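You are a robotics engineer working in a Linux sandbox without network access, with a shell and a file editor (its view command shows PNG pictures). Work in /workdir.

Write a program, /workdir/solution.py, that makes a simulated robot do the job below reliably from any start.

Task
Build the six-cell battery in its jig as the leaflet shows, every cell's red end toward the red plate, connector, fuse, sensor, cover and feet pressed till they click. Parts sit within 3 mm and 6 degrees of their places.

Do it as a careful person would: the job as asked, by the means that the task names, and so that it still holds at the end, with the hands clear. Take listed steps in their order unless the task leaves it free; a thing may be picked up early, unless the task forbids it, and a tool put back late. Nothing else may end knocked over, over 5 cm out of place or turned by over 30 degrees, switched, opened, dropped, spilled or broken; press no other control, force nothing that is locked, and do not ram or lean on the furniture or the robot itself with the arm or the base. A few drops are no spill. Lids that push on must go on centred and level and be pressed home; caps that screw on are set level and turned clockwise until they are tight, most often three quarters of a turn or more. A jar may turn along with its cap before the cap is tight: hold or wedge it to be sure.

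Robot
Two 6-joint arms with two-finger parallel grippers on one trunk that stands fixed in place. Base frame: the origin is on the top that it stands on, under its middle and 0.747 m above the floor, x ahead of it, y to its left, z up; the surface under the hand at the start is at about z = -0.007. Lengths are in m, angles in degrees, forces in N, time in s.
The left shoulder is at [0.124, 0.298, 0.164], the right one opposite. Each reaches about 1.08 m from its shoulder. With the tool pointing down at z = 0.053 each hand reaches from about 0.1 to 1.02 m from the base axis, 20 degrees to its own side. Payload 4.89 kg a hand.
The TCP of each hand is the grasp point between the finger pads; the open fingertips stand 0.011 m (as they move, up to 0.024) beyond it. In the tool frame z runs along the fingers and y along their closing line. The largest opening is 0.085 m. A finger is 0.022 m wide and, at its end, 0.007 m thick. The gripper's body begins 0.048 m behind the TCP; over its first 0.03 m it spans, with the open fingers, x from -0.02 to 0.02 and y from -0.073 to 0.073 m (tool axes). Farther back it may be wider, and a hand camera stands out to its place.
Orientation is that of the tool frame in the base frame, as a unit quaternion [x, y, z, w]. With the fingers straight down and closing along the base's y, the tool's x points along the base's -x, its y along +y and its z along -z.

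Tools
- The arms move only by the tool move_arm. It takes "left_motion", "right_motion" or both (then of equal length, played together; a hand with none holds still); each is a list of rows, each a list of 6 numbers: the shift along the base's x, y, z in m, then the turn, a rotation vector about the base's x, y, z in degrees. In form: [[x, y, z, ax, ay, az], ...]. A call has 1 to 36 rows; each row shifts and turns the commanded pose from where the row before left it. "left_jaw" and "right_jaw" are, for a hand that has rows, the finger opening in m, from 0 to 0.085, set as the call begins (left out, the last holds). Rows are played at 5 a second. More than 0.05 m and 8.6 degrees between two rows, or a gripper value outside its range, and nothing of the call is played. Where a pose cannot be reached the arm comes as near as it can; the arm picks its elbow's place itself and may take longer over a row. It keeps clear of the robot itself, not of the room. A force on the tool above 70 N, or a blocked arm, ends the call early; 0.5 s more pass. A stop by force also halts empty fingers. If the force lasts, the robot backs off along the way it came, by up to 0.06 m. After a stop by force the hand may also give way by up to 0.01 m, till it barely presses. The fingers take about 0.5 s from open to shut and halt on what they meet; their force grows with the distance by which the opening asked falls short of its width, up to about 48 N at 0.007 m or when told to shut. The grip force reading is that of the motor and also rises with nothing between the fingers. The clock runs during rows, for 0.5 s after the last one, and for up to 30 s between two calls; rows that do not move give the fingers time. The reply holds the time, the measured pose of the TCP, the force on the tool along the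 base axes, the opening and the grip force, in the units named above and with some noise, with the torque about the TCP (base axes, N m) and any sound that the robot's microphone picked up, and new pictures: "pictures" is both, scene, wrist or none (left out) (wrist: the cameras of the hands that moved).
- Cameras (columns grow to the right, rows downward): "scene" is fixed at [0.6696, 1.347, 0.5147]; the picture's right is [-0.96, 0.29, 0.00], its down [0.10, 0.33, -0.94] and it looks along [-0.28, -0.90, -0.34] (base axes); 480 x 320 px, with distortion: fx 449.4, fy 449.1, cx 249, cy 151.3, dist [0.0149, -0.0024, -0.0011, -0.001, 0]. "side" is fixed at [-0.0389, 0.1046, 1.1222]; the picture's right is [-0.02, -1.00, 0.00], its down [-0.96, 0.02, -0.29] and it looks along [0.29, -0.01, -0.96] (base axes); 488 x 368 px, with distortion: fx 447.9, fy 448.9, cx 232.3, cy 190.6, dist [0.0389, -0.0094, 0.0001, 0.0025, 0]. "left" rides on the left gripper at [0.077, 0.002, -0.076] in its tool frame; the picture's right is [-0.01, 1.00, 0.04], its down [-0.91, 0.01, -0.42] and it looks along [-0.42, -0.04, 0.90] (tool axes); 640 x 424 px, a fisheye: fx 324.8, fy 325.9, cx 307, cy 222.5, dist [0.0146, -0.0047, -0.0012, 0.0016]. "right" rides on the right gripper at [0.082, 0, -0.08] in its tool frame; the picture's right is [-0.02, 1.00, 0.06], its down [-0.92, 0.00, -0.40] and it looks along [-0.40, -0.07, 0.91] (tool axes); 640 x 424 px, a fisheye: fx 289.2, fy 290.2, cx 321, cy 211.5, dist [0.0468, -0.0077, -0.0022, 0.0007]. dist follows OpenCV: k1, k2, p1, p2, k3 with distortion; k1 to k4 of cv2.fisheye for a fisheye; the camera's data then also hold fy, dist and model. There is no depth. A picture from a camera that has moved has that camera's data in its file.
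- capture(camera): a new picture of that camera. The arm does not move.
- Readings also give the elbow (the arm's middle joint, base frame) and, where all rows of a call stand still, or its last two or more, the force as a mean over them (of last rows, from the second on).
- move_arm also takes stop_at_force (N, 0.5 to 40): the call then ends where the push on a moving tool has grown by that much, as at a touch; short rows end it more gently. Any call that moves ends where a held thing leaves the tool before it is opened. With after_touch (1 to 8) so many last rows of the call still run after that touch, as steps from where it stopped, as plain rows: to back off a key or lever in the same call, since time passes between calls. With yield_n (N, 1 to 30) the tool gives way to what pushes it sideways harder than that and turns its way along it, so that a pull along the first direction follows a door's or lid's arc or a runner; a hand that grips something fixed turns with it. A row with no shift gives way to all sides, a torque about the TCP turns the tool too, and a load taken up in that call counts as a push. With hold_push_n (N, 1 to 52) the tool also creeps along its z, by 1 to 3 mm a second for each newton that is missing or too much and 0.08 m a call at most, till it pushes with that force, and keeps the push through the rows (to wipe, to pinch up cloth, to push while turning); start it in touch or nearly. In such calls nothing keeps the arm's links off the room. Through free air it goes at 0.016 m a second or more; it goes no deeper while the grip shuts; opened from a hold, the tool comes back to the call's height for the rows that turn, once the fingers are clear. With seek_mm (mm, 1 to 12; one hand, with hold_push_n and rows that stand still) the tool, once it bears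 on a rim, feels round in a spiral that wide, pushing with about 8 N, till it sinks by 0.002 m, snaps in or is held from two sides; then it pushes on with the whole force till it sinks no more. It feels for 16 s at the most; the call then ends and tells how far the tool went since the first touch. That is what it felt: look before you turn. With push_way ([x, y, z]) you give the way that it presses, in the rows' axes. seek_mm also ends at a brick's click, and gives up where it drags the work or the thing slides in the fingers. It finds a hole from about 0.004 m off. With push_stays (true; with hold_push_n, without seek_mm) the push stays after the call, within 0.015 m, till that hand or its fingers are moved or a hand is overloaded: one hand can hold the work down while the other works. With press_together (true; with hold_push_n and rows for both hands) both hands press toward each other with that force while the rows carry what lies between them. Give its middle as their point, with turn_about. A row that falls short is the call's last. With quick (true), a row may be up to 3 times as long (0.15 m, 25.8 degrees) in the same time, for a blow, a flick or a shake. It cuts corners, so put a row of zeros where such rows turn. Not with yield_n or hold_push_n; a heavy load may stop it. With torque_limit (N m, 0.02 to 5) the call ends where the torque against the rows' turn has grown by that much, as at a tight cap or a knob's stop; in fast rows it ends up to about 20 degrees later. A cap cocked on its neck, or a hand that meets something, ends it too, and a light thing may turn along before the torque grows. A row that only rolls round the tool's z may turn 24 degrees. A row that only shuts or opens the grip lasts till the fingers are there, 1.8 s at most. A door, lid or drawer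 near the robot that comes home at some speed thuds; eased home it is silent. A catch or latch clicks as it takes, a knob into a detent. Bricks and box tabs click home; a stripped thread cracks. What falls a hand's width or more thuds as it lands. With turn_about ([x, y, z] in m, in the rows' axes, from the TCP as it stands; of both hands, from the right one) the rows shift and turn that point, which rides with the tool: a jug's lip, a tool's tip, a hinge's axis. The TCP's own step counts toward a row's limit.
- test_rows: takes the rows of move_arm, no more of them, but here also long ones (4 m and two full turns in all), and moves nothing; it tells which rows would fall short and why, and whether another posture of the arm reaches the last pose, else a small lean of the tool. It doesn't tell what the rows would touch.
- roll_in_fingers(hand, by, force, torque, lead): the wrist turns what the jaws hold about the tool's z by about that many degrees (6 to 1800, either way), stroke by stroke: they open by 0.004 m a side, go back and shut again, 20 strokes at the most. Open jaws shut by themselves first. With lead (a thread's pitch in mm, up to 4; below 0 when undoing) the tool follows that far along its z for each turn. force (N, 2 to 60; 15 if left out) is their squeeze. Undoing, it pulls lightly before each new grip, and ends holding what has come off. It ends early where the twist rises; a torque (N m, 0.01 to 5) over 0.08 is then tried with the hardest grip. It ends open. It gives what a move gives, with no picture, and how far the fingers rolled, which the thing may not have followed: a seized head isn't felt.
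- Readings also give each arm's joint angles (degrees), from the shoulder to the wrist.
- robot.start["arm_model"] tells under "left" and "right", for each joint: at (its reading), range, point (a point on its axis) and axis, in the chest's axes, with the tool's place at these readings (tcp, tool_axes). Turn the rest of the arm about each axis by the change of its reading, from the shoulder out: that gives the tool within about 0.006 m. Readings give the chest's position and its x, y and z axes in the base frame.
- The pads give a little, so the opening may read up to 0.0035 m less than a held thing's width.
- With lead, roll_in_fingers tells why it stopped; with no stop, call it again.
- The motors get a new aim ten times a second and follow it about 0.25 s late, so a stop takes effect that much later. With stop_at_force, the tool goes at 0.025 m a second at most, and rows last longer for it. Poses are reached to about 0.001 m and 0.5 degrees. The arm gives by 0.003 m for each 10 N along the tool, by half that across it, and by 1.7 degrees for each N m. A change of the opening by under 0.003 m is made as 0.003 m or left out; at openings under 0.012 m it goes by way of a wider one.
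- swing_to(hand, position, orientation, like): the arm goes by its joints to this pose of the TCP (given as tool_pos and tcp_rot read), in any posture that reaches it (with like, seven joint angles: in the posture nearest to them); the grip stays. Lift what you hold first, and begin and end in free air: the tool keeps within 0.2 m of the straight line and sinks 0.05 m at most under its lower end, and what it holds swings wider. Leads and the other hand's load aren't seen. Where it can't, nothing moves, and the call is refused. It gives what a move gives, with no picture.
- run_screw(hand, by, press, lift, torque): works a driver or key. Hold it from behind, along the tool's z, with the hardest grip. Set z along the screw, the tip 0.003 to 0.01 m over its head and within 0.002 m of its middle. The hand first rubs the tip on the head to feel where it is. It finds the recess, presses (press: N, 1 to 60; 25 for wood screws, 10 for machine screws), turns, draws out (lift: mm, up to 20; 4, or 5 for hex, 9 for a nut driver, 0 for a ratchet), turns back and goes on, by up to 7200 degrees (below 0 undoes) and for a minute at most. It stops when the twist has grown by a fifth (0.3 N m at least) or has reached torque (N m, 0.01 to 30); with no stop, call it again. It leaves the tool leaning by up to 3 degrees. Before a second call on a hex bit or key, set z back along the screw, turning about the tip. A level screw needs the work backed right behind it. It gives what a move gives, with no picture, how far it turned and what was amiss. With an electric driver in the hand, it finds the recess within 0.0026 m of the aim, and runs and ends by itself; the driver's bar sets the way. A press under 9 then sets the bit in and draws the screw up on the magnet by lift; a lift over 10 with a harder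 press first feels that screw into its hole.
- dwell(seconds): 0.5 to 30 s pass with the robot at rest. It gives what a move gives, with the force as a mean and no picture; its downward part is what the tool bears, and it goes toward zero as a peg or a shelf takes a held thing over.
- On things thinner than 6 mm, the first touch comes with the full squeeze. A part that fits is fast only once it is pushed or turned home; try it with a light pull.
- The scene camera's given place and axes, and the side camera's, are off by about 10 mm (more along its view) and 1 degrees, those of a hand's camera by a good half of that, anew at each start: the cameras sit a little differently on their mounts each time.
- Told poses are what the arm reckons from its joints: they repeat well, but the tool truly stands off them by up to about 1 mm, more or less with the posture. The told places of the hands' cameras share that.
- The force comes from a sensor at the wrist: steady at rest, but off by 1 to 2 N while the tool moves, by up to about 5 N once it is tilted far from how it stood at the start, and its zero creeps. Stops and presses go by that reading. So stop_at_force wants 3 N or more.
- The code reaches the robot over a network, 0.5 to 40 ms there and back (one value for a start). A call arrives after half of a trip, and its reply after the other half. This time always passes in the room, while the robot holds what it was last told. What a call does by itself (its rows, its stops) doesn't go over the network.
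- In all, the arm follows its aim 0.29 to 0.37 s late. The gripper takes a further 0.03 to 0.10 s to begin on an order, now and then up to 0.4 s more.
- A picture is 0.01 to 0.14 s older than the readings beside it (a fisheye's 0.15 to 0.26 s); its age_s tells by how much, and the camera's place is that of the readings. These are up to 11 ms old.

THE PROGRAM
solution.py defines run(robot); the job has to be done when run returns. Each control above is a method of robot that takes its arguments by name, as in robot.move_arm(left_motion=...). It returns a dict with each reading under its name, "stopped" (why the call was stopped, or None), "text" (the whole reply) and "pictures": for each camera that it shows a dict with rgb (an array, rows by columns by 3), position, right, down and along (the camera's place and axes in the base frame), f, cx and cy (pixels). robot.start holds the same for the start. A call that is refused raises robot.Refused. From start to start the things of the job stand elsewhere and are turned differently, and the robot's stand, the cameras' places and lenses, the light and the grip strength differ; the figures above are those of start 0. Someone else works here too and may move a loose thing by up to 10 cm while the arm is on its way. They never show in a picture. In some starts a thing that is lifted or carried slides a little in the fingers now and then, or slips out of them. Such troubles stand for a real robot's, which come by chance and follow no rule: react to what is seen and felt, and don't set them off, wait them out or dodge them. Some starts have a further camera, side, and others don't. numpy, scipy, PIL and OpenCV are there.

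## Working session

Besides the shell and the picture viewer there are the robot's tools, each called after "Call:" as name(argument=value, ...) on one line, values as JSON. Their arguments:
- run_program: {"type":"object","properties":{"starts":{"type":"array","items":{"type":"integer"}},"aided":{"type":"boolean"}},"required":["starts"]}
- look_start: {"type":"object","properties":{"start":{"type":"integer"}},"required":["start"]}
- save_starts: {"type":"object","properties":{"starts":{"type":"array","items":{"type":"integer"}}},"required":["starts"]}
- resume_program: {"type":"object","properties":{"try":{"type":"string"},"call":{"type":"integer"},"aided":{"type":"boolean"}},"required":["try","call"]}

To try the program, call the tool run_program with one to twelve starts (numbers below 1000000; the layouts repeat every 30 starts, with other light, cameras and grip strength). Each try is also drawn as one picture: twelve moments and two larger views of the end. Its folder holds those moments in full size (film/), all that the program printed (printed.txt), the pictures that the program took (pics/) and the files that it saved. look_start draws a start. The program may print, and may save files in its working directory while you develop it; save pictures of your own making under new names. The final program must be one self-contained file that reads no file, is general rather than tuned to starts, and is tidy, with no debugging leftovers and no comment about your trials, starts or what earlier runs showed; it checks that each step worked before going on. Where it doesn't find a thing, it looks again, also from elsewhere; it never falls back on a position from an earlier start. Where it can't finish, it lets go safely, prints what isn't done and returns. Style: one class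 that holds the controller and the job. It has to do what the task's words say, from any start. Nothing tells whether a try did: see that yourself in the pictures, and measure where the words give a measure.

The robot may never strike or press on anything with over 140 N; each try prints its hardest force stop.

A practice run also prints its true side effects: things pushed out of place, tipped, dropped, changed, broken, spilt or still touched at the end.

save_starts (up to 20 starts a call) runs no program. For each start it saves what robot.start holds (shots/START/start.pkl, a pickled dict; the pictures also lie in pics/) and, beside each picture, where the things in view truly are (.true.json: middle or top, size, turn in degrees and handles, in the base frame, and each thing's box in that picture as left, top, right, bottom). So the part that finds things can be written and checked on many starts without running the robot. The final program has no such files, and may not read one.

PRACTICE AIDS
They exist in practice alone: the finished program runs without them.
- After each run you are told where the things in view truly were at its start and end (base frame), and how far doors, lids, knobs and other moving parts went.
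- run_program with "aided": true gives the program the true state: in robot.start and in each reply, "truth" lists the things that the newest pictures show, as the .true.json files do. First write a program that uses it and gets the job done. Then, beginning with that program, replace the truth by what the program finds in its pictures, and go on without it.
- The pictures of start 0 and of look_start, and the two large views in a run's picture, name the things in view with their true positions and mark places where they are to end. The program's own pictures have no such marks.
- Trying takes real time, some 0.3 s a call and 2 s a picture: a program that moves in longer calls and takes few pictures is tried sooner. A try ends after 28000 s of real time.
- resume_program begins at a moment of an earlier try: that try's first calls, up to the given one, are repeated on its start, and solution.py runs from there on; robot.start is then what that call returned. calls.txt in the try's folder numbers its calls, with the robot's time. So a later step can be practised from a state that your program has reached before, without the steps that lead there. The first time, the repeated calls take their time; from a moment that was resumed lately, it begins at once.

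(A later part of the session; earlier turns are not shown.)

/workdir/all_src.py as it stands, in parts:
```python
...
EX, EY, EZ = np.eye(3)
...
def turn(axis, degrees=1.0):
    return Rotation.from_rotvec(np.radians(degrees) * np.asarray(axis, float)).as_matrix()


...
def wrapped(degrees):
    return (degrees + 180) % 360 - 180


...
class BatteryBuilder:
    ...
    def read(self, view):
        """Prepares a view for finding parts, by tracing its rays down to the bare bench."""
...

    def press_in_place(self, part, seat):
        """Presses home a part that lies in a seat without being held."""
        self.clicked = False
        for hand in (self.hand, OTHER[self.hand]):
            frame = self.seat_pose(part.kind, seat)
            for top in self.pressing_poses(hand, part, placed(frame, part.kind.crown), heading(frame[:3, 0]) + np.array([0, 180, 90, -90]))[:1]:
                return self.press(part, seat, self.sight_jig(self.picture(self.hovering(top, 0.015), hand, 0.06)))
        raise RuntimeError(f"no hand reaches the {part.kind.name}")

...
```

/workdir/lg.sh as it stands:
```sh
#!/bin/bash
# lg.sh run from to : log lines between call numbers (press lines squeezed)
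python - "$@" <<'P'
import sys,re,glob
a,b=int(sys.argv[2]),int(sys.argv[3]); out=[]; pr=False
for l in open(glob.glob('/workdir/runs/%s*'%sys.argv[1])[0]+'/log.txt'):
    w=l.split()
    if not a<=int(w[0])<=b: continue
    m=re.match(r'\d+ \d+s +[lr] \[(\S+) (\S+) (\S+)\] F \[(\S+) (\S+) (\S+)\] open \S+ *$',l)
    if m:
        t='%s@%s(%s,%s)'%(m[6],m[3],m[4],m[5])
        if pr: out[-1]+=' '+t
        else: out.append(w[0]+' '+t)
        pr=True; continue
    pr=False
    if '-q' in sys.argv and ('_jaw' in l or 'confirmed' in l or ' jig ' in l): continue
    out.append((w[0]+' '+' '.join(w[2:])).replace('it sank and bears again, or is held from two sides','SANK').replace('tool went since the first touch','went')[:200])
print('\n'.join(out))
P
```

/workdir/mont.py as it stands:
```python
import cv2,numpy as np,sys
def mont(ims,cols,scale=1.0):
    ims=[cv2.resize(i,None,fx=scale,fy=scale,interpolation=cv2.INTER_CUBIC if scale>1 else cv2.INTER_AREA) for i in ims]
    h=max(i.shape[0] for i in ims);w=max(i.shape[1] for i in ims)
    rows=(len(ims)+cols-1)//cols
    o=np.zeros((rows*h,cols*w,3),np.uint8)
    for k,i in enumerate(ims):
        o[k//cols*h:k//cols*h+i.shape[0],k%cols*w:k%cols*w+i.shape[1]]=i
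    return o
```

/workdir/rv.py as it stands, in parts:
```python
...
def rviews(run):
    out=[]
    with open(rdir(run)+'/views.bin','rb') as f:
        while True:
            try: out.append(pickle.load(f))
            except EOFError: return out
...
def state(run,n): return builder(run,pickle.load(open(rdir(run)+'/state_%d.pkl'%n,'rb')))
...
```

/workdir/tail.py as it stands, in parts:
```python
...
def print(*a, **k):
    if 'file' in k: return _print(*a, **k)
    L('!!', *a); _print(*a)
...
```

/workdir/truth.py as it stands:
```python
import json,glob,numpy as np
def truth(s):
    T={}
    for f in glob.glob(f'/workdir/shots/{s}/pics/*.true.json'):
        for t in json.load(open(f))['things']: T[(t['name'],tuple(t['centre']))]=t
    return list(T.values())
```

```bash
cd /workdir && ./lg.sh 024_start119 100 128 | cut -c1-260; cat vw.py; cat tail.py
```

```text
103 examined up [0 -0 1] est-true [-0 0.3 0.5] yaw -0 tilt 0
103 plan left seat 0 w 60/72 tilt 0>0 tip [0 0 -5.5] [256.1 48.2 14.5]
109 confirmed [0.2 -0.6 0 -0 0 0.1] est-true [4.2 29.7 0.5] yaw 0 tilt 0
110 l ft_jaw 0.0717 [321.3 374.4 85.7] F [0 0 0] open 72.4/0
114 lower None err [-0.1 -0.3 0.3]
115 l ft_jaw 0.0517 [321.8 373.4 24.2] F [-0 -0 0] open 59.6/78
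123 load [0.3 -0.1 -0.5 -0 -0 0.1] sup None est-true [2.7 30.3 1] yaw -0 tilt 0
123 jig [-0.3 -0.1 0 -0.1 -0 -0] shell
127 lower 3.5 err [1.2 -0.3 3.5]
"""vw.py run n1 n2 ... : crops round the shell (or -a whole pictures) of views with those call numbers"""
from rv import *
args=[a for a in sys.argv[2:] if not a.startswith('-')]
V=[v for v in rviews(sys.argv[1]) if any((int(a.split(':')[0])<=v.n<=int(a.split(':')[-1])) for a in args)]
ims=[]
for v in V:
    B=builder(sys.argv[1],v); wake(v)
    if '-a' in sys.argv: a=gam(v.image[:,:,::-1],.7).copy()
    else:
        P=project(v,placed(B.jig,CORNERS*[.12,.04,.02]+[0,0,.02])); lo=np.clip(P.min(0),0,[640,424]).astype(int); hi=np.clip(P.max(0),0,[640,424]).astype(int)
        a=gam(v.image[lo[1]:hi[1],lo[0]:hi[0],::-1],.7); k=min(640/a.shape[1],480/a.shape[0]); a=cv2.resize(a,None,fx=k,fy=k,interpolation=cv2.INTER_CUBIC)
    cv2.putText(a,'%d %s'%(v.n,v.tag),(3,14),0,.5,(0,255,255)); ims.append(a)
sheet(ims,2 if len(ims)<5 else 3,'x')


# ---- development tail
import pickle, time, traceback, sys, glob
np.set_printoptions(precision=1, suppress=True, linewidth=200)
_LOG = open('log.txt', 'w'); _T0 = time.time(); _S = Record(n=0, t=0.0, views=0, truth={}, B=None)
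import re
def L(*a): print('%d %.0fs' % (_S.n, _S.t), re.sub(r'\.(?=[ \]])', '', re.sub(r'\s+', ' ', ' '.join(map(str, a)))).replace('[ ', '[').replace(' ]', ']'), file=_LOG, flush=True)
_print = print
def print(*a, **k):
    if 'file' in k: return _print(*a, **k)
    L('!!', *a); _print(*a)
class Spy:
    def __init__(s, r): s.r = r; s.start = r.start; s.Refused = r.Refused
    def __getattr__(s, name):
        def call(*a, **k):
            r = getattr(s.r, name)(*a, **k); _S.n += 1; _S.t = r.get('time', _S.t)
            if r.get('truth') and r.get('pictures'): _S.truth = r['truth']
            if name == 'test_rows':
                if 'fall short' in r['text']: L('  test', r['text'][:260])
            else:
                h = 'left' if 'left_motion' in k else 'right'
                why = str(r['stopped'] or '').replace('the force on the tool changed by as much as was asked', 'TOUCH').split('; the commanded')[0].split('hand): ')[-1]
                extra = {x: r[x] for x in r if not x.startswith(('left', 'right', 'chest', 'stop')) and x not in ('text', 'time', 'pictures', 'truth', 'head pan, tilt') and r[x]}
                if extra or why not in ('', 'TOUCH') or 'hold_push_n' in k or (h + '_jaw' in k and not np.any(k[h + '_motion'])) or np.linalg.norm(r[h + '_contact_force']) > 8:
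                    L('    ', h[0], ' '.join('%s %g' % (x[-6:], round(v, 4)) for x, v in k.items() if isinstance(v, (int, float))), np.array(r[h + '_tool_pos']) * 1000, 'F', np.array(r[h + '_contact_force']).round(), 'open %.1f/%.0f' % (r[h + '_opening'] * 1000, r[h + '_grasp_force']), why, extra or '')
            return r
        return call
def _true(name, frame):
    c = [t for t in _S.truth if name in t['name']]
    if not c: return ''
    t = min(c, key=lambda t: np.linalg.norm(frame[:3, 3] - t['centre']))
    return 'est-true %s yaw %.0f tilt %s' % ((frame[:3, 3] - t['centre']) * 1000, wrapped(heading(frame[:3, 0]) - t['yaw']), t['tilt'])
def _d(a, b): return np.r_[(b - a)[:3, 3] * 1000, turn_between(a, b)]
def _wrap(name):
    def deco(f):
        old = getattr(BatteryBuilder, name); setattr(BatteryBuilder, name, lambda B, *a, **k: f(B, lambda: old(B, *a, **k), *a)); return f
    return deco
def _state(B):
    d = {k: v for k, v in vars(B).items() if k not in ('robot', 'reply') + _BIG}
    d['parts'] = [altered(p, kind=p.kind.name, views=[]) for p in B.parts]
    if B.load: d['load'] = altered(B.load, part=[p is B.load.part for p in B.parts].index(True))
    return d
_BIG = ('ground', 'paint', 'fussy', 'surface', 'rays', 'fixtures', 'kinds', 'jig_shape', 'footing', 'rim', 'bare', 'fixed')
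@_wrap('picture')
def _(B, f, *a):
    v = f(); _S.views += 1; fr = sys._getframe(); names = []
    while fr: names.append(fr.f_code.co_name); fr = fr.f_back
    tag = [n for n in names if hasattr(BatteryBuilder, n) and n not in ('picture', 'look')][0]
    w = altered(v, png=cv2.imencode('.png', v.image.astype(np.uint8))[1], tag=tag, n=_S.n, truth=_S.truth, state=_state(B)); del w.image, w.lit, w.clear
    with open('views.bin', 'ab') as o: pickle.dump(w, o)
    return v
@_wrap('get_bearings')
def _(B, f):
    f(); import zlib; open('big.bin', 'wb').write(zlib.compress(pickle.dumps({k: getattr(B, k) for k in _BIG[:6]}), 1))
    L('scale %.4f level %.1f' % (B.scale, B.level * 1000), 'jig', B.jig[:3, 3] * 1000, '%.1f' % heading(B.jig[:3, 0]), 'offset', B.offset['left'] * 1000)
@_wrap('map_bench')
def _(B, f, st):
    f(); G = inverse(B.jig) @ st; L('leaflet', G[:2, 3] * 1000, '%.1f %.3f' % (heading(G[:3, 0]), np.linalg.norm(G[:3, 0])))
@_wrap('take_stock')
def _(B, f, *a):
    n = len(B.parts); f(); L('stock', '; '.join('%s %s %.2f' % (p.kind.name[:5], (p.frame[:2, 3] * 1000).astype(int), p.trust) for p in B.parts[n:]), 'MISSING', [k for k in B.kinds if B.missing(k)])
@_wrap('advance')
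def _(B, f, part, *a):
    pickle.dump(_state(B), open('state_%d.pkl' % _S.n, 'wb')); L('==', part.kind.name, part.frame[:3, 3] * 1000, 'wall %.0f' % (time.time() - _T0)); return f()
@_wrap('examine')
def _(B, f, part, *a):
    f(); L('  examined up', part.frame[2, :3], _true(part.kind.name, part.frame))
@_wrap('confirm')
def _(B, f, part, *a):
    o = part.frame; f(); L('  confirmed', _d(o, part.frame), _true(part.kind.name, part.frame))
@_wrap('pick')
def _(B, f, p):
    L('  plan', p.hand, 'seat', p.seat, 'w %.0f/%.0f' % (p.width * 1000, p.opening * 1000), 'tilt %.0f>%.0f' % tuple(np.degrees(np.arccos(-min(1, max(-1, (x @ p.grasp)[2, 2])))) for x in (p.part.frame, p.goal)), 'tip', placed(p.grasp, tip_reach(p.width) * EZ) * 1000, p.goal[:3, 3] * 1000); return f()
@_wrap('sight_load')
def _(B, f, v, *a):
    o = B.load.held; r = f(); L('  load', _d(o, B.load.held), 'sup', r and round(r, 2), _true(B.load.part.kind.name, v.tool @ B.load.held)); return r
@_wrap('sight_jig')
def _(B, f, *a):
    r = f(); s = B.fitted('shell'); L('  jig', _d(B.jig, r @ B.jig), 'shell', _d(B.jig, s[0].frame)[[0, 1, 5]] if s else ''); return r
@_wrap('lower')
def _(B, f, goal, *a):
    r = f(); L('  lower', r if r is None else '%.1f' % (r * 1000), 'err', _d(goal, B.tool(B.hand))[:3]); return r
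def run(robot):
    B = _S.B = BatteryBuilder(Spy(robot))
    if RESUME:
        import zlib, shutil
        d = glob.glob('/workdir/runs/%s*' % RESUME[0])[0]; _S.n = RESUME[1]; shutil.copy(d + '/big.bin', '.')
        vars(B).update(pickle.load(open(d + '/state_%d.pkl' % RESUME[1], 'rb'))); vars(B).update(pickle.loads(zlib.decompress(open(d + '/big.bin', 'rb').read())))
        B.kinds, B.jig_shape = part_kinds(B.scale), jig_model(B.scale)
        for p in B.parts: p.kind = B.kinds[p.kind]
        B.bare = B.ground; B.map_battery()
        B.get_bearings = lambda: None
    try: (globals().get('probe') or BatteryBuilder.build)(B)
    except Exception as e: L('EXC', repr(e), [(f.name, f.lineno) for f in traceback.extract_tb(e.__traceback__) if f.name not in ('_', '<lambda>')]); _print('EXC', repr(e))
    try: B.draw_up(); B.find_leaflet()
    except Exception as e: L('no leaflet', repr(e))
    T = robot.capture(camera='scene').get('truth') or []; T = T + [t for t in _S.truth if all(np.linalg.norm(np.subtract(t['centre'], u['centre'])) > .003 for u in T)]
    sh = [t for t in T if 'shell' in t['name']]
    if sh and hasattr(B, 'kinds'):
        F = pose(sh[0]['centre'], turn(EZ, sh[0]['yaw'])); out = ['shell %s' % _d(shifted(B.jig, B.kinds['shell'].model.half[2] * EZ), F)[[0, 1, 2, 5]]]
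        for n, k in list(B.kinds.items())[1:]:
            for t in [t for t in T if n in t['name']]:
                p = placed(inverse(F), t['centre']); d = min((p - s[:3, 3] for s in k.seats), key=np.linalg.norm)
                out.append('%s %s y%.0f t%s' % (n[:5], d * 1000, wrapped(t['yaw'] - sh[0]['yaw']), t['tilt']))
        L('FINAL', '; '.join(out))
    L('done wall %.0f cpu %.0f' % (time.time() - _T0, time.process_time()))
```

```bash
cd /workdir && python vw.py 024_start119 104:124; cat rv.py
```

```text
"""replay helpers for runs with views.bin"""
from dev import *
import zlib
def rdir(run): return sorted(glob.glob('/workdir/runs/%s*'%run))[0]
def rviews(run):
    out=[]
    with open(rdir(run)+'/views.bin','rb') as f:
        while True:
            try: out.append(pickle.load(f))
            except EOFError: return out
_K={}
def builder(run,v):
    B=BatteryBuilder.__new__(BatteryBuilder); st=pickle.loads(pickle.dumps(v.state if hasattr(v,'state') else v)); vars(B).update(st)
    if run not in _K: _K.clear(); _K[run]=dict(pickle.loads(zlib.decompress(open(rdir(run)+'/big.bin','rb').read())),kinds=part_kinds(B.scale),jig_shape=jig_model(B.scale))
    vars(B).update(_K[run])
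    for p in B.parts: p.kind=B.kinds[p.kind]
    vars(B).pop('parks',0); vars(B).setdefault('dismissed',[]); B.bare=B.ground; B.map_battery(); vars(B).setdefault('refused',{h:[] for h in SIDE})
    for p in B.parts: vars(p).setdefault('presses',0); vars(p).setdefault('trust',.6)
    for k,x in dict(doubts=[],knocks=0,site=(B.jig,B.kinds['shell'].model.half+(.008,.018,.03))).items(): vars(B).setdefault(k,x)
    if B.load: B.load.part=B.parts[B.load.part]
    return B
def tnear(v,name,p):
    c=[t for t in v.truth if name in t['name']]
    return min(c,key=lambda t:np.linalg.norm(p-np.array(t['centre']))) if c else None
def sheet(ims,cols,name):
    h=max(i.shape[0] for i in ims); w=max(i.shape[1] for i in ims); ims=[np.pad(i,((0,h-i.shape[0]+2),(0,w-i.shape[1]+2),(0,0))) for i in ims]
    ims+=[ims[0]*0]*(-len(ims)%cols); cv2.imwrite('/workdir/v/%s.png'%name,np.vstack([np.hstack(ims[k:k+cols]) for k in range(0,len(ims),cols)]))
def state(run,n): return builder(run,pickle.load(open(rdir(run)+'/state_%d.pkl'%n,'rb')))
def near(B,name,xy): return min([p for p in B.parts if name in p.kind.name],key=lambda p:np.linalg.norm(p.frame[:2,3]*1000-xy))
def show(p): return 'NONE' if not p else '%s seat %s w %.0f/%.0f tilt %.0f>%.0f tip %s m %.2f'%((p.hand[0],p.seat,p.width*1000,p.opening*1000)+tuple(np.degrees(np.arccos(-np.clip((x@p.grasp)[2,2],-1,1))) for x in (p.part.frame,p.goal))+((placed(p.grasp,tip_reach(p.width)*EZ)*1000).round(),getattr(p,'merit',0)))Traceback (most recent call last):
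  File "/workdir/vw.py", line 4, in <module>
    V=[v for v in rviews(sys.argv[1]) if any((int(a.split(':')[0])<=v.n<=int(a.split(':')[-1])) for a in args)]
                  ~~~~~~^^^^^^^^^^^^^
  File "/workdir/rv.py", line 9, in rviews
    try: out.append(pickle.load(f))
                    ~~~~~~~~~~~^^^
AttributeError: Can't get attribute 'Refused' on <module '__main__' from '/workdir/vw.py'>
```

```bash
cd /workdir && sed -i "s/if k not in ('robot', 'reply') + _BIG/if k not in ('robot', 'reply', 'troubles') + _BIG/" tail.py && python - <<'E'
s=open('rv.py').read()
s=s.replace("import zlib\n","import zlib, __main__\nclass Refused(Exception): pass\n__main__.Refused=Refused\n",1)
open('rv.py','w').write(s)
E
python vw.py 024_start119 100:124 -a
```

```text
(no output)
```

View /workdir/v/x.png

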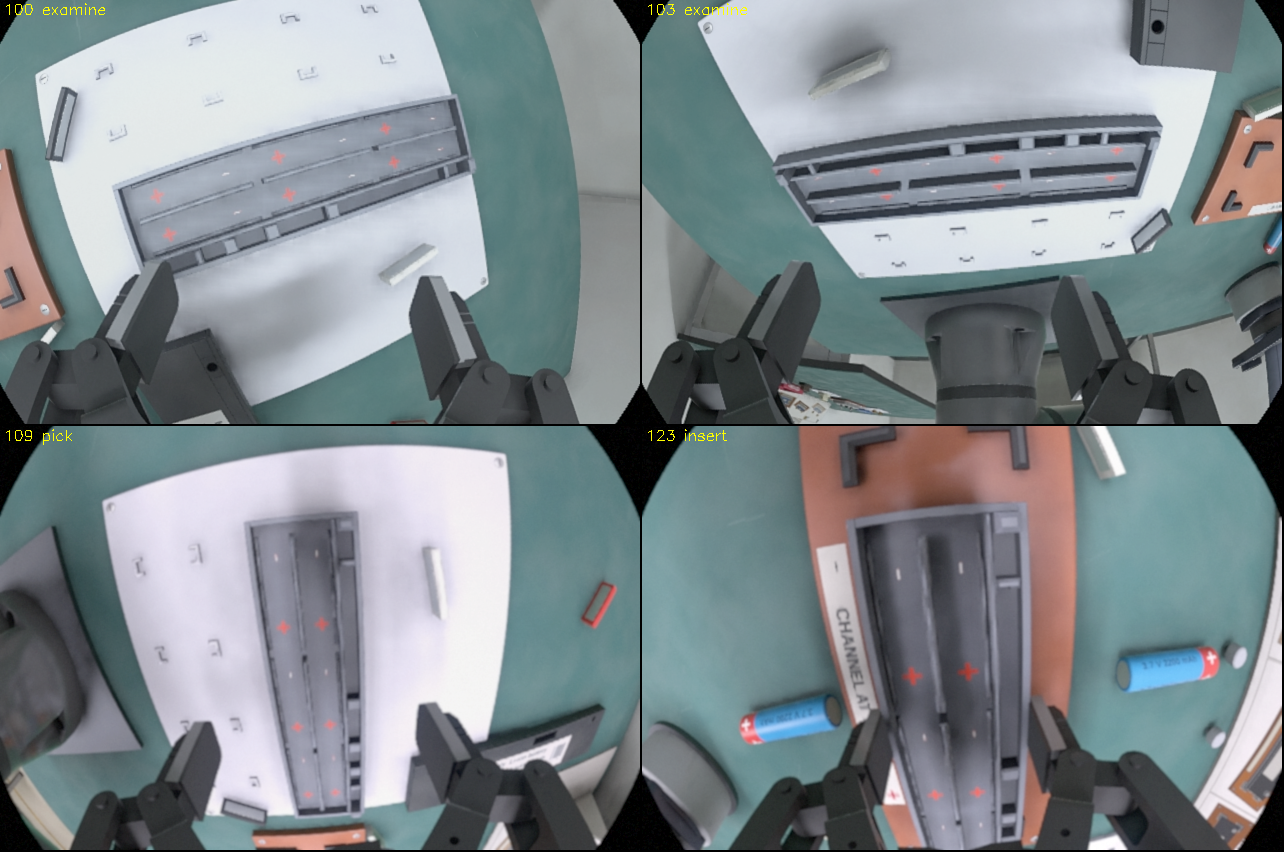

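```bash
cd /workdir && cat src/d_vis.py; sed -n 78,112p src/b_shape.py
```

```text
# ---------------------------------------------------------------- cameras and model fitting

def project(view, points, camera=None):
    """Fisheye pixels of points in the base frame."""
    camera = view.camera if camera is None else camera
    local = (points - camera[:3, 3]) @ camera[:3, :3]
    radius = np.sqrt(local[..., 0] ** 2 + local[..., 1] ** 2) + 1e-12
    angle = np.minimum(np.arctan2(radius, local[..., 2]), 1.6)
    square, k = angle * angle, view.distortion
    bent = angle * (1 + square * (k[0] + square * (k[1] + square * (k[2] + square * k[3]))))
    return local[..., :2] * (bent / radius)[..., None] * view.focal + view.centre


def sight_lines(view, pixels):
    """Unit rays through pixels, in the camera's axes."""
    plain = (pixels - view.centre) / view.focal
    bent = np.linalg.norm(plain, axis=-1) + 1e-12
    angle, k = bent, view.distortion
    for _ in range(8):
        square = angle * angle
        angle = bent / (1 + square * (k[0] + square * (k[1] + square * (k[2] + square * k[3]))))
    return np.concatenate([plain * (np.sin(angle) / bent)[..., None], np.cos(angle)[..., None]], -1)


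def sample(image, pixels, mode=cv2.INTER_LINEAR):
    """The image's values at pixels of any shape; zero outside it."""
    flat = pixels.reshape(-1, 2)
    grid = np.zeros((len(flat) // 1024 + 1, 1024, 2), np.float32)
    grid.reshape(-1, 2)[:len(flat)] = flat
    values = cv2.remap(image, grid, None, mode).reshape((-1,) + image.shape[2:])
    return np.float32(values[:len(flat)]).reshape(pixels.shape[:-1] + image.shape[2:])


def altered(record, **changes):
    return Record(**{**vars(record), **changes})


def without(records, *unwanted):
    return [record for record in records if all(record is not each for each in unwanted)]


def blank_out(view, corners, margin):
    """Marks the pixels behind a convex body as hidden."""
    starts, ends = (corners[each] for each in np.triu_indices(len(corners), 1))
    points = corners if len(corners) > 24 else np.linspace(starts, ends, 9).reshape(-1, 3)
    points = points[unit(points - view.camera[:3, 3]) @ view.camera[:3, 2] > 0.15]
    if len(points) > 2:
        hull = cv2.convexHull(project(view, points).round().astype(np.int32))
        cv2.fillConvexPoly(view.clear, hull, 0)
        cv2.polylines(view.clear, [hull], True, 0, 2 * margin + 1)


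def frame_view(view, mount, margin=2):
    """Sets a view's camera pose and marks the pixels that are lit and not taken up by the robot."""
    view.camera = view.told @ mount
    circle = np.linalg.norm(project(view, turn(EY, 63) @ EZ, pose()) - view.centre)
    view.lit = cv2.circle(np.zeros(view.image.shape[:2], np.uint8), tuple(map(int, view.centre)), int(circle), 1, -1)
    view.lit = np.pad(view.lit[4:-4, 4:-4], 4)
    view.clear = view.lit.copy()
    for _, corners in gripper_solids(view.opening):
        blank_out(view, placed(view.tool, corners * MM), margin)
    points, radii = robot_balls(view.hand, view.tool, view.other)
    ranges = np.linalg.norm(points - view.camera[:3, 3], axis=1)
    ahead = (points - view.camera[:3, 3]) @ view.camera[:3, 2] > 0.1 * ranges
    for pixel, share in zip(project(view, points[ahead]), (radii / ranges)[ahead]):
        cv2.circle(view.clear, tuple(map(int, pixel)), int(1.05 * view.focal[0] * np.arcsin(min(share, 0.7))), 0, -1)
    return view


def visible_edges(model, eye):
    """Which edge pieces face an eye that is given in the model's frame."""
    first, second = dot(eye - model.middles, model.firsts) > 0, dot(eye - model.middles, model.seconds) > 0
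    return np.where(model.smooth, first != second, first | second)


def hidden_by(model, eye, points):
    """Which points the model hides from an eye, all in the model's frame."""
    rays = eye - points
    starts = points + 0.15 * MM * unit(rays)
    hidden = np.zeros(len(points), bool)
    for planes in model.planes:
        height, rate = starts @ planes[:, :3].T + planes[:, 3] + 1e-6, rays @ planes[:, :3].T + 1e-15
        enter = np.where(rate < 0, -height / rate, 0).max(1)
        leave = np.where(rate > 0, -height / rate, 1).min(1)
        hidden |= enter < leave
    return hidden


def edges_in_sight(view, camera, model, frame, blockers=()):
    """Middles and spans, in the model's frame, of the edge pieces that a view shows."""
    eye = placed(inverse(frame), camera[:3, 3])
    keep = visible_edges(model, eye)
    middles, spans = model.middles[keep], model.spans[keep]
    keep = np.abs(dot(unit(spans), unit(eye - middles))) < 0.95
    if len(model.planes) > 1:
        keep &= ~hidden_by(model, eye, middles)
    for other, other_frame in blockers:
        back = inverse(other_frame)
        keep &= ~hidden_by(other, placed(back, camera[:3, 3]), placed(back @ frame, middles))
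    keep &= sample(view.clear, project(view, placed(frame, middles), camera)) > 0
    return middles[keep], spans[keep]


def measure_edges(view, camera, middles, spans, window):
    """Finds the picture's edge near each piece: its plane of sight, strength and offset in pixels."""
    centre = project(view, middles, camera)
    run = project(view, middles + spans / 2, camera) - project(view, middles - spans / 2, camera)
    across = unit(run[:, ::-1] * [-1, 1])
    offsets = np.arange(-window - 2, window + 2.1, 0.5)
    pixels = (centre[:, None, None] + np.linspace(-0.4, 0.4, 5)[:, None, None] * run[:, None, None]
              + offsets[:, None] * across[:, None, None])
    profile = sample(view.image, pixels, cv2.INTER_CUBIC).mean(1)
    slope = 2 * np.linalg.norm(ndimage.gaussian_filter1d(profile, 1.0, axis=1, order=1), axis=2)
    before, here, after = slope[:, :-2], slope[:, 1:-1], slope[:, 2:]
    peaks = (here > before) & (here >= after) & (np.abs(offsets[1:-1]) <= window)
    merit = peaks * np.sqrt(np.maximum(here - 1.0, 0)) * np.exp(-0.8 * (offsets[1:-1] / window) ** 2)
    best = np.arange(len(merit)), merit.argmax(1)
    offset = offsets[1:-1][best[1]] + 0.25 * (before - after)[best] / np.minimum((before - 2 * here + after)[best], -1e-6)
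    strength = np.where(merit[best] > 0, np.clip((here[best] - np.median(slope, 1) - 0.7) / 3.5, 0, 1), 0)
    offset = np.where(strength > 0, offset, 0)
    found = centre + offset[:, None] * across
    return unit(np.cross(sight_lines(view, found - unit(run)), sight_lines(view, found + unit(run)))), strength, offset


def fit_edges(scene, spread, windows, start=None):
    """Fits parameters so that models lie on the pictures' edges.

    scene(parameters) lists (view, camera pose, model, model pose, things in front), and
    spread says how far each parameter is expected to lie from zero.  Returns the
    parameters and, for each entry, the share of its edges that the picture bears out.
    """
    spread = np.asarray(spread, float)
    values = np.zeros(len(spread)) if start is None else np.array(start, float)

    def observe(window):
        found = []
        for view, camera, model, frame, blockers in scene(values):
            middles, spans = edges_in_sight(view, camera, model, frame, blockers)
            found.append((middles,) + measure_edges(view, camera, placed(frame, middles), spans @ frame[:3, :3].T, window))
        return found

    def misses(trial, found):
        return np.concatenate([dot(unit(placed(inverse(camera) @ frame, middles)), planes) * view.focal[0]
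                               for (view, camera, _, frame, _), (middles, planes, _, _) in zip(scene(trial), found)])

    for window in windows:
        found = observe(window)
        miss, strength = misses(values, found), np.concatenate([each[2] for each in found])
        slopes = np.array([(misses(values + step, found) - miss) / 0.01 for step in 0.01 * np.eye(len(values))]).T
        step = np.zeros(len(values))
        for softness in (1.0, 0.5, 0.25, 0.2):
            weight = strength / (1 + ((miss + slopes @ step) / (softness * window)) ** 2)
            normal = slopes.T @ (slopes * weight[:, None]) + np.diag(spread ** -2)
            step = -np.linalg.solve(normal, slopes.T @ (weight * miss) + values / spread ** 2)
        values = values + step
    support = [np.sum(strength * np.exp(-offset ** 2)) / (len(strength) + 1) for _, _, strength, offset in observe(2.5)]
    return values, np.array(support)


# ---------------------------------------------------------------- telling parts from the bench

TABLE, TRAY, JIG, PLINTH = 1, 2, 3, 4
GROUND_SPREAD = {TABLE: (0.05, 0.2, 0.13), TRAY: (0.025, 0.13, 0.05), JIG: (0.07, 0.18, 0.1), PLINTH: (0.05, 0.2, 0.15)}


def greenness(image):
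    return (image[..., 1] - image[..., 0]) / (image[..., 1] + image[..., 0] + 5)


def likeness(name, shades, light=1.0, shadow=1.0):
    """How well hue, saturation and brightness agree with a named colour, from 0 to 1; shadow may dim and tint it further."""
    hue, latitude, dullest, richest, darkest, brightest = COLOURS[name]
    hues, saturations, values = shades[..., 0], shades[..., 1], shades[..., 2] / light
    misfit = (np.maximum(np.abs(wrapped(hues - hue)) - latitude, 0) / 7) ** 2
    misfit += ((saturations - np.clip(saturations, dullest, richest / shadow)) / (0.05 + 0.12 * dullest)) ** 2
    misfit += (np.log(values / np.clip(values, darkest * shadow, brightest)) / 0.28) ** 2
    return np.exp(-misfit / 2)


def usual_colour(image, region):
    """The smooth colour of a region, continued beyond it."""
    small = cv2.resize(np.dstack([image * region[..., None], region.astype(np.float32)]), None,
                       fx=0.25, fy=0.25, interpolation=cv2.INTER_AREA)
    filled = small + 0.01 * cv2.GaussianBlur(small, (0, 0), 5) + 1e-6 * np.r_[np.median(image[region][::7], 0), 1]
    smooth = cv2.medianBlur((filled[..., :3] / filled[..., 3:] + 0.49).astype(np.uint8), 27)
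    return cv2.resize(smooth.astype(np.float32), region.shape[::-1])


def weigh_pixels(view, balance, paint, busy):
    """Works out each pixel's colour, how unlike the bare bench it is, and the run of the edges."""
    image = cv2.GaussianBlur(np.float32(view.image), (0, 0), 0.8)
    view.shades = cv2.cvtColor(image * balance + 4, cv2.COLOR_RGB2HSV)
    bleached = (image.max(-1) > 220) & (view.shades[..., 1] < 0.17) | (image.min(-1) > 220)
    view.shades[bleached, :2] = COLOURS["cream"][0], 0.11
    green, value, plain = greenness(image * balance), view.shades[..., 2], (view.clear > 0) & ~busy
    view.bench = paint > 0
    table = value[plain & (paint == TABLE)]
    value /= 2.2 * np.median(table) if len(table) > 500 else np.percentile(value, 90)
    view.odd = np.zeros_like(value)
    white = np.percentile(np.r_[value[plain & (paint == TRAY)], 1], 80)
    for ground, typical in ((TABLE, green > 0.04), (TRAY, (value > 0.68 * white) & (view.shades[..., 1] < 0.2)),
                            (JIG, green < -0.04), (PLINTH, (value < 0.6) & (view.shades[..., 1] < 0.25))):
        here = paint == ground
        region = here & plain & typical
        if region.sum() > 30:
            change = np.log((image[here] + 6) / (usual_colour(image, region)[here] + 6))
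            tint, darker, lighter = GROUND_SPREAD[ground]
            light = change.mean(1)
            misfit = (change.std(1) / tint) ** 2 + (light / np.where(light < 0, darker, lighter)) ** 2
            view.odd[here] = np.clip((misfit - 1.5) / 5, 0, 1)
    vivid = np.max([likeness(name, view.shades[busy]) for name in ("blue", "yellow")], 0) ** 4
    view.odd[busy] *= np.where(paint[busy] == TRAY, np.clip(-20 * green[busy] - 0.5, vivid, 1), vivid)
    view.sure = np.where(busy, view.odd, 1)
    across, down = (cv2.Sobel(image, -1, *order) / (8 * np.sqrt(image + 20)) for order in ((1, 0), (0, 1)))
    energy = dot(across, across) + dot(down, down)
    view.grain = np.dstack([dot(across, across) - dot(down, down), 2 * dot(across, down)])
    view.grain /= (cv2.dilate(energy, np.ones((3, 3))) + 0.06)[..., None]


def discounted(view, parts):
    """The view with the pixels that some parts account for taken as no sign of anything else."""
    view = altered(view, odd=view.odd.copy(), sure=view.sure.copy()) if parts else view
    for part in parts:
        model, rest = part.kind.model, altered(view, clear=np.ones_like(view.clear))
        blank_out(rest, placed(part.frame, CORNERS * model.half if len(model.bodies) > 2 else model.corners), 2)
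        here = rest.clear == 0
        view.odd[here] *= 1 - np.max([likeness(name, view.shades[here], light) for name in model.colours for light in (SIDE_LIGHT, 1)], 0)
        view.sure[here] = np.maximum(view.odd[here], 0.25)
    return view


def pose_scores(model, frames, views):
    """For a stack of poses: the evidence for the model there, and its share of the most there could be."""
    evidence, most, weights = np.zeros(len(frames)), 1e-9, 1e-9
    some = np.random.default_rng(0).permutation(len(model.middles))[:200]
    lengths = np.linalg.norm(model.spans[some], axis=1) / MM * len(model.middles) / len(some)
    points, middles, aheads = (placed(frames, each) for each in (model.points, model.middles[some], (model.middles + 0.1 * model.spans)[some]))
    for view in views:
        eyes = ((view.camera[:3, 3] - frames[:, :3, 3])[:, None] @ frames[:, :3, :3])[:, 0]
        slants = unit(eyes) @ model.normals.T
        owner, index = np.nonzero((slants > 0.05) & (points[..., 2] > under(view.rim, points)))
        pixels = project(view, points[owner, index])
        tones = (model.tones + 2 * (frames[:, 2, :3] @ model.normals.T > 0.7))[owner, index]
        faces = owner, model.patch * slants[owner, index], sample(view.clear, pixels), np.choose(tones, sample(view.marks, pixels).T)
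        first, second = (eyes @ normals[some].T > dot(normals, model.middles)[some] for normals in (model.firsts, model.seconds))
        owner, index = np.nonzero(np.where(model.smooth[some], first != second, first | second) & (middles[..., 2] > under(view.rim, middles)))
        pixels, ahead = project(view, middles[owner, index]), project(view, aheads[owner, index])
        (u, v), grain = unit(ahead - pixels).T, sample(view.grain, pixels)
        edges = (owner, lengths[index] * np.where((first != second)[owner, index], 3, 1.2), grain[:, 2],
                 (grain[:, 0] * (v * v - u * u) - 2 * grain[:, 1] * u * v - 0.25) / 0.75)
        weight = 1 / np.median(dot(eyes, eyes))
        weights += weight
        for owner, area, seen, agreement in (faces, edges):
            evidence += weight * np.bincount(owner, area * seen * agreement, len(frames))
            most += weight * np.bincount(owner, area * (0.3 + 0.7 * seen), len(frames))
    return evidence / weights, evidence / most


def marked(view, model, spot, others):
    """A cut-out of a view round a spot, scored for the model's two colours, with other parts left out."""
    view = altered(view, clear=view.clear.copy())
    for other, frame in others:
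        blank_out(view, placed(frame, other.corners if len(other.bodies) < 3 else CORNERS * other.half), 0)
    pixels = project(view, spot + CORNERS * (model.half.max() * np.array([1.2, 1.2, 0]) + 0.025))
    (x0, y0), (x1, y1) = np.clip([pixels.min(0), pixels.max(0)], [[0], [2]], np.array(view.clear.shape[::-1]) - [[2], [0]]).astype(int)
    image, shades, odd, sure, clear, grain = (each[y0:y1, x0:x1] for each in (
        view.image, view.shades, view.odd, view.sure, view.clear, view.grain))
    tones = [likeness(name, shades, light, light) * np.maximum(0.7 + 1.1 * odd, 1.3 * (name == "paper")) - 0.7 - 0.1 * sure
             for light in (SIDE_LIGHT, 1.0) for name in model.colours]
    return altered(view, image=image, clear=clear, centre=view.centre - (x0, y0), marks=np.float32(np.dstack(tones)),
                   grain=np.float32(np.dstack([grain, clear * (0.2 + 0.8 * sure)])))


def lettering(sign, frame, view):
    """How clearly a view shows a part's print, from 1 up where it is there; None where that face is out of sight."""
    print_points = placed(frame, sign.patches[0])
    if (unit(view.camera[:3, 3] - print_points[0]) @ frame[:3, :3] @ sign.normal < 0.25
            or sample(view.clear, project(view, print_points)).min() == 0):
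        return None
    shifts = np.outer(np.arange(-1, 1.1, 0.5) * MM, sign.across)[:, None]
    ink, *bare = (np.log(sample(view.image, project(view, placed(frame, patch + shifts))) + 25).mean(1) @ sign.tint for patch in sign.patches)
    return np.min(ink - bare, 0).max()
    middles, spans, firsts, seconds = map(np.array, zip(*pieces))
    colours, points, normals = map(np.array, zip(*samples))
    bodies = [(corners - origin) * size for _, corners in solids]
    bend = dot(firsts, seconds)
    return Record(middles=(middles - origin) * size, spans=spans * size, firsts=firsts, seconds=seconds,
                  smooth=(bend > 0.85) & (bend < 0.9999), colours=palette,
                  tones=(colours != solids[0][0]).astype(int), points=(points - origin) * size,
                  normals=normals, patch=patch, bodies=bodies, corners=np.vstack(bodies), half=np.vstack(bodies).max(0),
                  planes=[np.c_[each[:, :3], (each[:, 3] + each[:, :3] @ origin) * size] for each in planes])


def with_edges(model, keep):
    return altered(model, **{name: vars(model)[name][keep] for name in ("middles", "spans", "firsts", "seconds", "smooth")})


def stamp(relief, model, frame):
    """Raises a height map, with one cell to the millimetre, to the top of a model."""
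    for corners, planes in zip(model.bodies, model.planes):
        cells = (placed(frame, corners)[:, :2] - MAP_CORNER) / MM
        (x0, y0), (x1, y1) = np.clip([cells.min(0), cells.max(0) + 2], 0, MAP_SHAPE[::-1]).astype(int)
        xs, ys = np.arange(x0, x1) * MM + MAP_CORNER[0], np.arange(y0, y1)[:, None] * MM + MAP_CORNER[1]
        top, bottom = np.inf, -np.inf
        for a, b, rise, offset in planes @ inverse(frame):
            heights = -(a * xs + b * ys + offset) / (rise if abs(rise) > 1e-6 else 1e-6)
            top, bottom = (np.minimum(top, heights), bottom) if rise >= -1e-6 else (top, np.maximum(bottom, heights))
        relief[y0:y1, x0:x1] = np.maximum(relief[y0:y1, x0:x1], np.where(top > bottom, top, -1))


def under(chart, points):
    """The values of a map of the bench under points."""
    cells = np.clip((points[..., :2] - MAP_CORNER) / MM + 0.5, 0, np.array(MAP_SHAPE[::-1]) - 1).astype(int)
    return chart[cells[..., 1], cells[..., 0]]


def widened(chart, reach):
```

```bash
cd /workdir && cat good_runs.txt | tr '\n' ' '; ls runs | tr '\n' ' '; du -sh runs; cat dev.py | head -60; cat par.sh; cat ed.py
```

```text
016_start32 016_start33 016_start34 016_start36 016_start48 016_start51 017_start45 017_start46 017_start50 017_start52 017_start53 017_start54 017_start55 019_start52 019_start54 019_start56 019_start57 019_start58 019_start59 020_start60 020_start61 020_start62 020_start63 020_start64 020_start65 020_start66 021_start67 021_start70 021_start71 021_start72 021_start73 023_start104 023_start68 023_start76 023_start77 023_start79 015_start44 000_start30 000_start31 000_start32 000_start33 000_start34 000_start35 000_start36 000_start37 000_start38 000_start40 000_start41 003_start0 004_start0 005_start0 006_start0 007_start1 007_start14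 007_start7 008_start2 008_start3 008_start4 009_start30 009_start31 010_start32 010_start33 010_start34 010_start35 010_start36 010_start37 010_start38 010_start40 010_start41 011_start30 011_start32 011_start35 012_start30 012_start32 012_start35 013_start30 013_start32 013_start35 014_start32 015_start32 015_start33 015_start34 015_start35 015_start36 015_start42 015_start43 015_start44 015_start47 015_start48 015_start49 015_start51 016_start32 016_start33 016_start34 016_start36 016_start48 016_start51 017_start45 017_start46 017_start50 017_start52 017_start53 017_start54 017_start55 017_start56 018_start0 019_start52 019_start54 019_start56 019_start57 019_start58 019_start59 020_start60 020_start61 020_start62 020_start63 020_start64 020_start65 020_start66 021_start67 021_start68 021_start70 021_start71 021_start72 021_start73 023_start104 023_start68 023_start76 023_start77 023_start79 024_start103 024_start104 024_start119 024_start78 024_start80 024_start82 8.3G	runs
import glob,pickle,sys,time,os
with open('/tmp/all_src%d'%os.getpid(),'w') as _o: _o.write(''.join(open(f).read() for f in sorted(glob.glob('/workdir/src/*.py'))))
os.replace('/tmp/all_src%d'%os.getpid(),'/workdir/all_src.py')
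from all_src import *
from mont import mont
from truth import truth
np.set_printoptions(precision=2,suppress=True,linewidth=170)
def gam(a,g=0.6): return (255*(np.clip(a,0,255)/255.)**g).astype(np.uint8)
def oldviews(run):
    CAL=np.load('cal0.npy'); out=[]
    for tag,h,r in pickle.load(open(f'runs/{run}/log.pkl','rb')):
        p=r['pictures'][h]; told=pose(p['position'],Rotation.from_matrix(np.stack([p['right'],p['down'],p['along']],1)).as_matrix())
        v=Record(hand=h,tag=tag,told=told,camera=told@nudged(pose(),CAL[0 if h=='right' else 1][11:]),image=p['rgb'].astype(np.float32),focal=np.array([p['f'],p['fy']]),centre=np.array([p['cx'],p['cy']]),distortion=p['dist'])
        v.lit=np.ones((424,640),np.float32); v.clear=v.lit.copy()
        if h+'_tool_pos' in r:
            v.tool=pose(r[h+'_tool_pos'],Rotation.from_quat(r[h+'_tcp_rot']).as_matrix()); v.opening=r[h+'_opening']
            for _,c in gripper_solids(v.opening): blank_out(v,placed(v.tool,c*MM))
        out.append(v)
    return out
def draw(v,items,size=400,g=.7,pad=12,masked=True,centre=None):
    P=np.vstack([project(v,placed(f,m.corners)) for m,f in (items if centre is None else [centre])]); lo,hi=P.min(0)-pad,P.max(0)+pad
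    k=size/(hi-lo).max(); wh=np.maximum(((hi-lo)*k).astype(int),8)
    a=cv2.warpAffine(gam(v.image[:,:,::-1],g),np.array([[k,0,-lo[0]*k],[0,k,-lo[1]*k]]),(int(wh[0]),int(wh[1])),flags=cv2.INTER_CUBIC)
    for m,f in items:
        mid,sp=edges_in_sight(v,v.camera,m,f)
        for p,q in zip((project(v,placed(f,mid-sp*.22))-lo)*k*16,(project(v,placed(f,mid+sp*.22))-lo)*k*16):
            cv2.line(a,tuple(map(int,p)),tuple(map(int,q)),(255,0,255),1,cv2.LINE_AA,4)
    return a
def grid(v,F,z,cx,cy,w,h,res,S=.9411,g=.6,plane='xy'):
    ax,ay={'xy':(0,1),'xz':(0,2),'yz':(1,2)}[plane]; az=3-ax-ay
    X,Y=np.meshgrid(cx+(np.arange(int(w/res))-(int(w/res)-1)/2)*res,cy-(np.arange(int(h/res))-(int(h/res)-1)/2)*res)
    P=np.zeros(X.shape+(3,)); P[...,ax]=X; P[...,ay]=Y; P[...,az]=z
    a=gam(sample(v.image,project(v,placed(F,P*S*MM)),cv2.INTER_CUBIC)[:,:,::-1],g).copy(); st=5 if res<.2 else 10
    for t in range(int(np.ceil((cx-w/2)/st))*st,int(cx+w/2),st):
        u=int(round((t-cx)/res+(a.shape[1]-1)/2)); cv2.line(a,(u,0),(u,8),(0,255,255))
        if t%(2*st)==0: cv2.putText(a,str(t),(u-10,20),0,.35,(0,255,255))
    for t in range(int(np.ceil((cy-h/2)/st))*st,int(cy+h/2),st):
        u=int(round(-(t-cy)/res+(a.shape[0]-1)/2)); cv2.line(a,(0,u),(8,u),(0,255,255)); cv2.putText(a,str(t),(10,u+4),0,.35,(0,255,255))
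    return a
def fitdims(groups,make,d0,frames,wins=(4,3,2,2),sp=1.0,pspread=(5,5,5,5,5,5)):
    """groups: list of view lists, each with its own pose; make(dims)->model. Dim slopes from rebuilt models."""
    d=np.array(d0,float); frames=list(frames)
    for w in wins:
        m=make(d); ms=[make(d+e*1e-4) for e in np.eye(len(d))]; A=[];R=[];W=[]
        for gi,(vs,F) in enumerate(zip(groups,frames)):
            for v in vs:
                mid,spn=edges_in_sight(v,v.camera,m,F); pl,st,off=measure_edges(v,v.camera,placed(F,mid),spn@F[:3,:3].T,w)
                f=lambda F,mid: dot(unit(placed(inverse(v.camera)@F,mid)),pl)*v.focal[0]
                r=f(F,mid); J=np.zeros((len(r),len(d)+6*len(frames)))
                for k,m2 in enumerate(ms):
                    D=np.linalg.norm(mid[:,None]-m2.middles,axis=2); J[:,k]=np.where(D.min(1)<1e-6,(f(F,m2.middles[D.argmin(1)])-r)/1e-4,0)
                for k in range(6): J[:,len(d)+6*gi+k]=(f(nudged(F,np.eye(6)[k]*.01),mid)-r)/.01
                A.append(J);R.append(r);W.append(st)
        A=np.vstack(A);R=np.concatenate(R);W=np.concatenate(W); x=np.zeros(A.shape[1]); pr=np.r_[np.ones(len(d))/np.array(sp)**2,np.tile(1/np.array(pspread,float)**2,len(frames))]
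        for s in (1,.5,.25,.2):
            ww=W/(1+((R+A@x)/(s*w))**2); x=-np.linalg.solve(A.T@(A*ww[:,None])+np.diag(pr),A.T@(ww*R))
        d+=x[:len(d)]; frames=[nudged(F,x[len(d)+6*i:][:6]) for i,F in enumerate(frames)]
    print('mad',1.48*np.median(np.abs((R+A@x)[W>.5])),'dims',d)
    return d,frames
SCALES=[.9411,1.0353,.964,.9341,1.0653,.9982,.9893,1.0653,1.046,1.0224,.9982,.9862,.9995,.924,1.0782,1.003,1.0617,1.0653,.9706,.9862,.9862,.9507,1.0782,.9965,.9965,1.0484,.9341,1.0417,.9965,1.0288]
#!/bin/bash
# usage: par.sh script.py args...  (splits args over 2 procs)
export OMP_NUM_THREADS=1 OPENBLAS_NUM_THREADS=1 OPENCV_FOR_THREADS_NUM=1
f=$1; shift; a=(); b=(); i=0
for x in "$@"; do if ((i++%2)); then b+=($x); else a+=($x); fi; done
(python $f "${a[@]}" 2>&1 & python $f "${b[@]}" 2>&1; wait) | sort -s -n -k1,1
import glob
def _f(a):
    c=[f for f in sorted(glob.glob('/workdir/src/*.py'))+['/workdir/tail.py'] if a in open(f).read()]; assert len(c)==1,(a,c); return c[0]
def sub(a,b):
    f=_f(a); s=open(f).read(); assert s.count(a)==1,(f,a,s.count(a)); open(f,'w').write(s.replace(a,b))
def put(new,old=None):
    """replace the function/method with the name of new's first def (or old) by new"""
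    import re
    new=new.strip('\n')+'\n'; m=re.search(r'^( *)def (\w+)\(',new,re.M); ind=m.group(1); head='\n'+ind+'def '+(old or m.group(2))+'('
    c=[f for f in sorted(glob.glob('/workdir/src/*.py')) if head in open(f).read()]; assert len(c)==1,(head,c)
    s=open(c[0]).read(); i=s.index(head)+1; L=s[i:].split('\n'); k=1
    while k<len(L) and (not L[k].strip() or L[k].startswith(ind+' ')): k+=1
    while not L[k-1].strip(): k-=1
    open(c[0],'w').write(s[:i]+new+'\n'.join(L[k:]))
```

```bash
cd /workdir && df -h . | tail -1; for s in 103 104 119 78 80 82; do echo 024_start$s >> good_runs.txt; done; cat > t_moves.py <<'E'
"""moves of things between consecutive views while nothing is held"""
from rv import *
R=open('good_runs.txt').read().split()
for k,run in enumerate(R):
    if k%2!=int(sys.argv[1]): continue
    V=rviews(run)
    for a,b in zip(V,V[1:]):
        if a.state['load'] or b.state['load'] or a.tag in('pick','press_in_place') or not a.truth or not b.truth: continue
        for t in b.truth:
            c=[u for u in a.truth if u['name']==t['name']]
            if not c or min(np.linalg.norm(np.subtract(t['centre'],u['centre'])) for u in c)<.004: continue
            gone=[u for u in c if min(np.linalg.norm(np.subtract(w['centre'],u['centre'])) for w in b.truth if w['name']==t['name'])>.004]
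            gone=[u for u in gone if np.linalg.norm(np.subtract(t['centre'],u['centre']))<.12]
            for u in gone[:1]:
                d=turn(EZ,-u['yaw'])@np.subtract(t['centre'],u['centre'])*1000
                print(k,run,a.n,a.tag,b.n,b.tag,t['name'][:18],d.round(),'dyaw',wrapped(t['yaw']-u['yaw']))
E
./par.sh t_moves.py 0 1
```

```text
/dev/vda        252G   11G   71G  14% /
4 016_start48 48 get_bearings 51 get_bearings rubber foot [-67. -18.   0.] dyaw -76.0
31 023_start104 474 examine 477 examine link plate [-22.  -2.  -7.] dyaw 114.0
31 023_start104 630 examine 633 examine link plate [-39. -17.   0.] dyaw -111.0
31 023_start104 639 look_round 645 examine battery cell [-4. 12.  0.] dyaw 3.0
31 023_start104 722 examine 725 examine battery cell [-0.  9.  0.] dyaw 0.0
31 023_start104 773 look_round 776 look_round battery cell [11. 14.  0.] dyaw 11.0
39 024_start119 103 examine 109 pick battery shell [30.  0.  0.] dyaw 0.0
```

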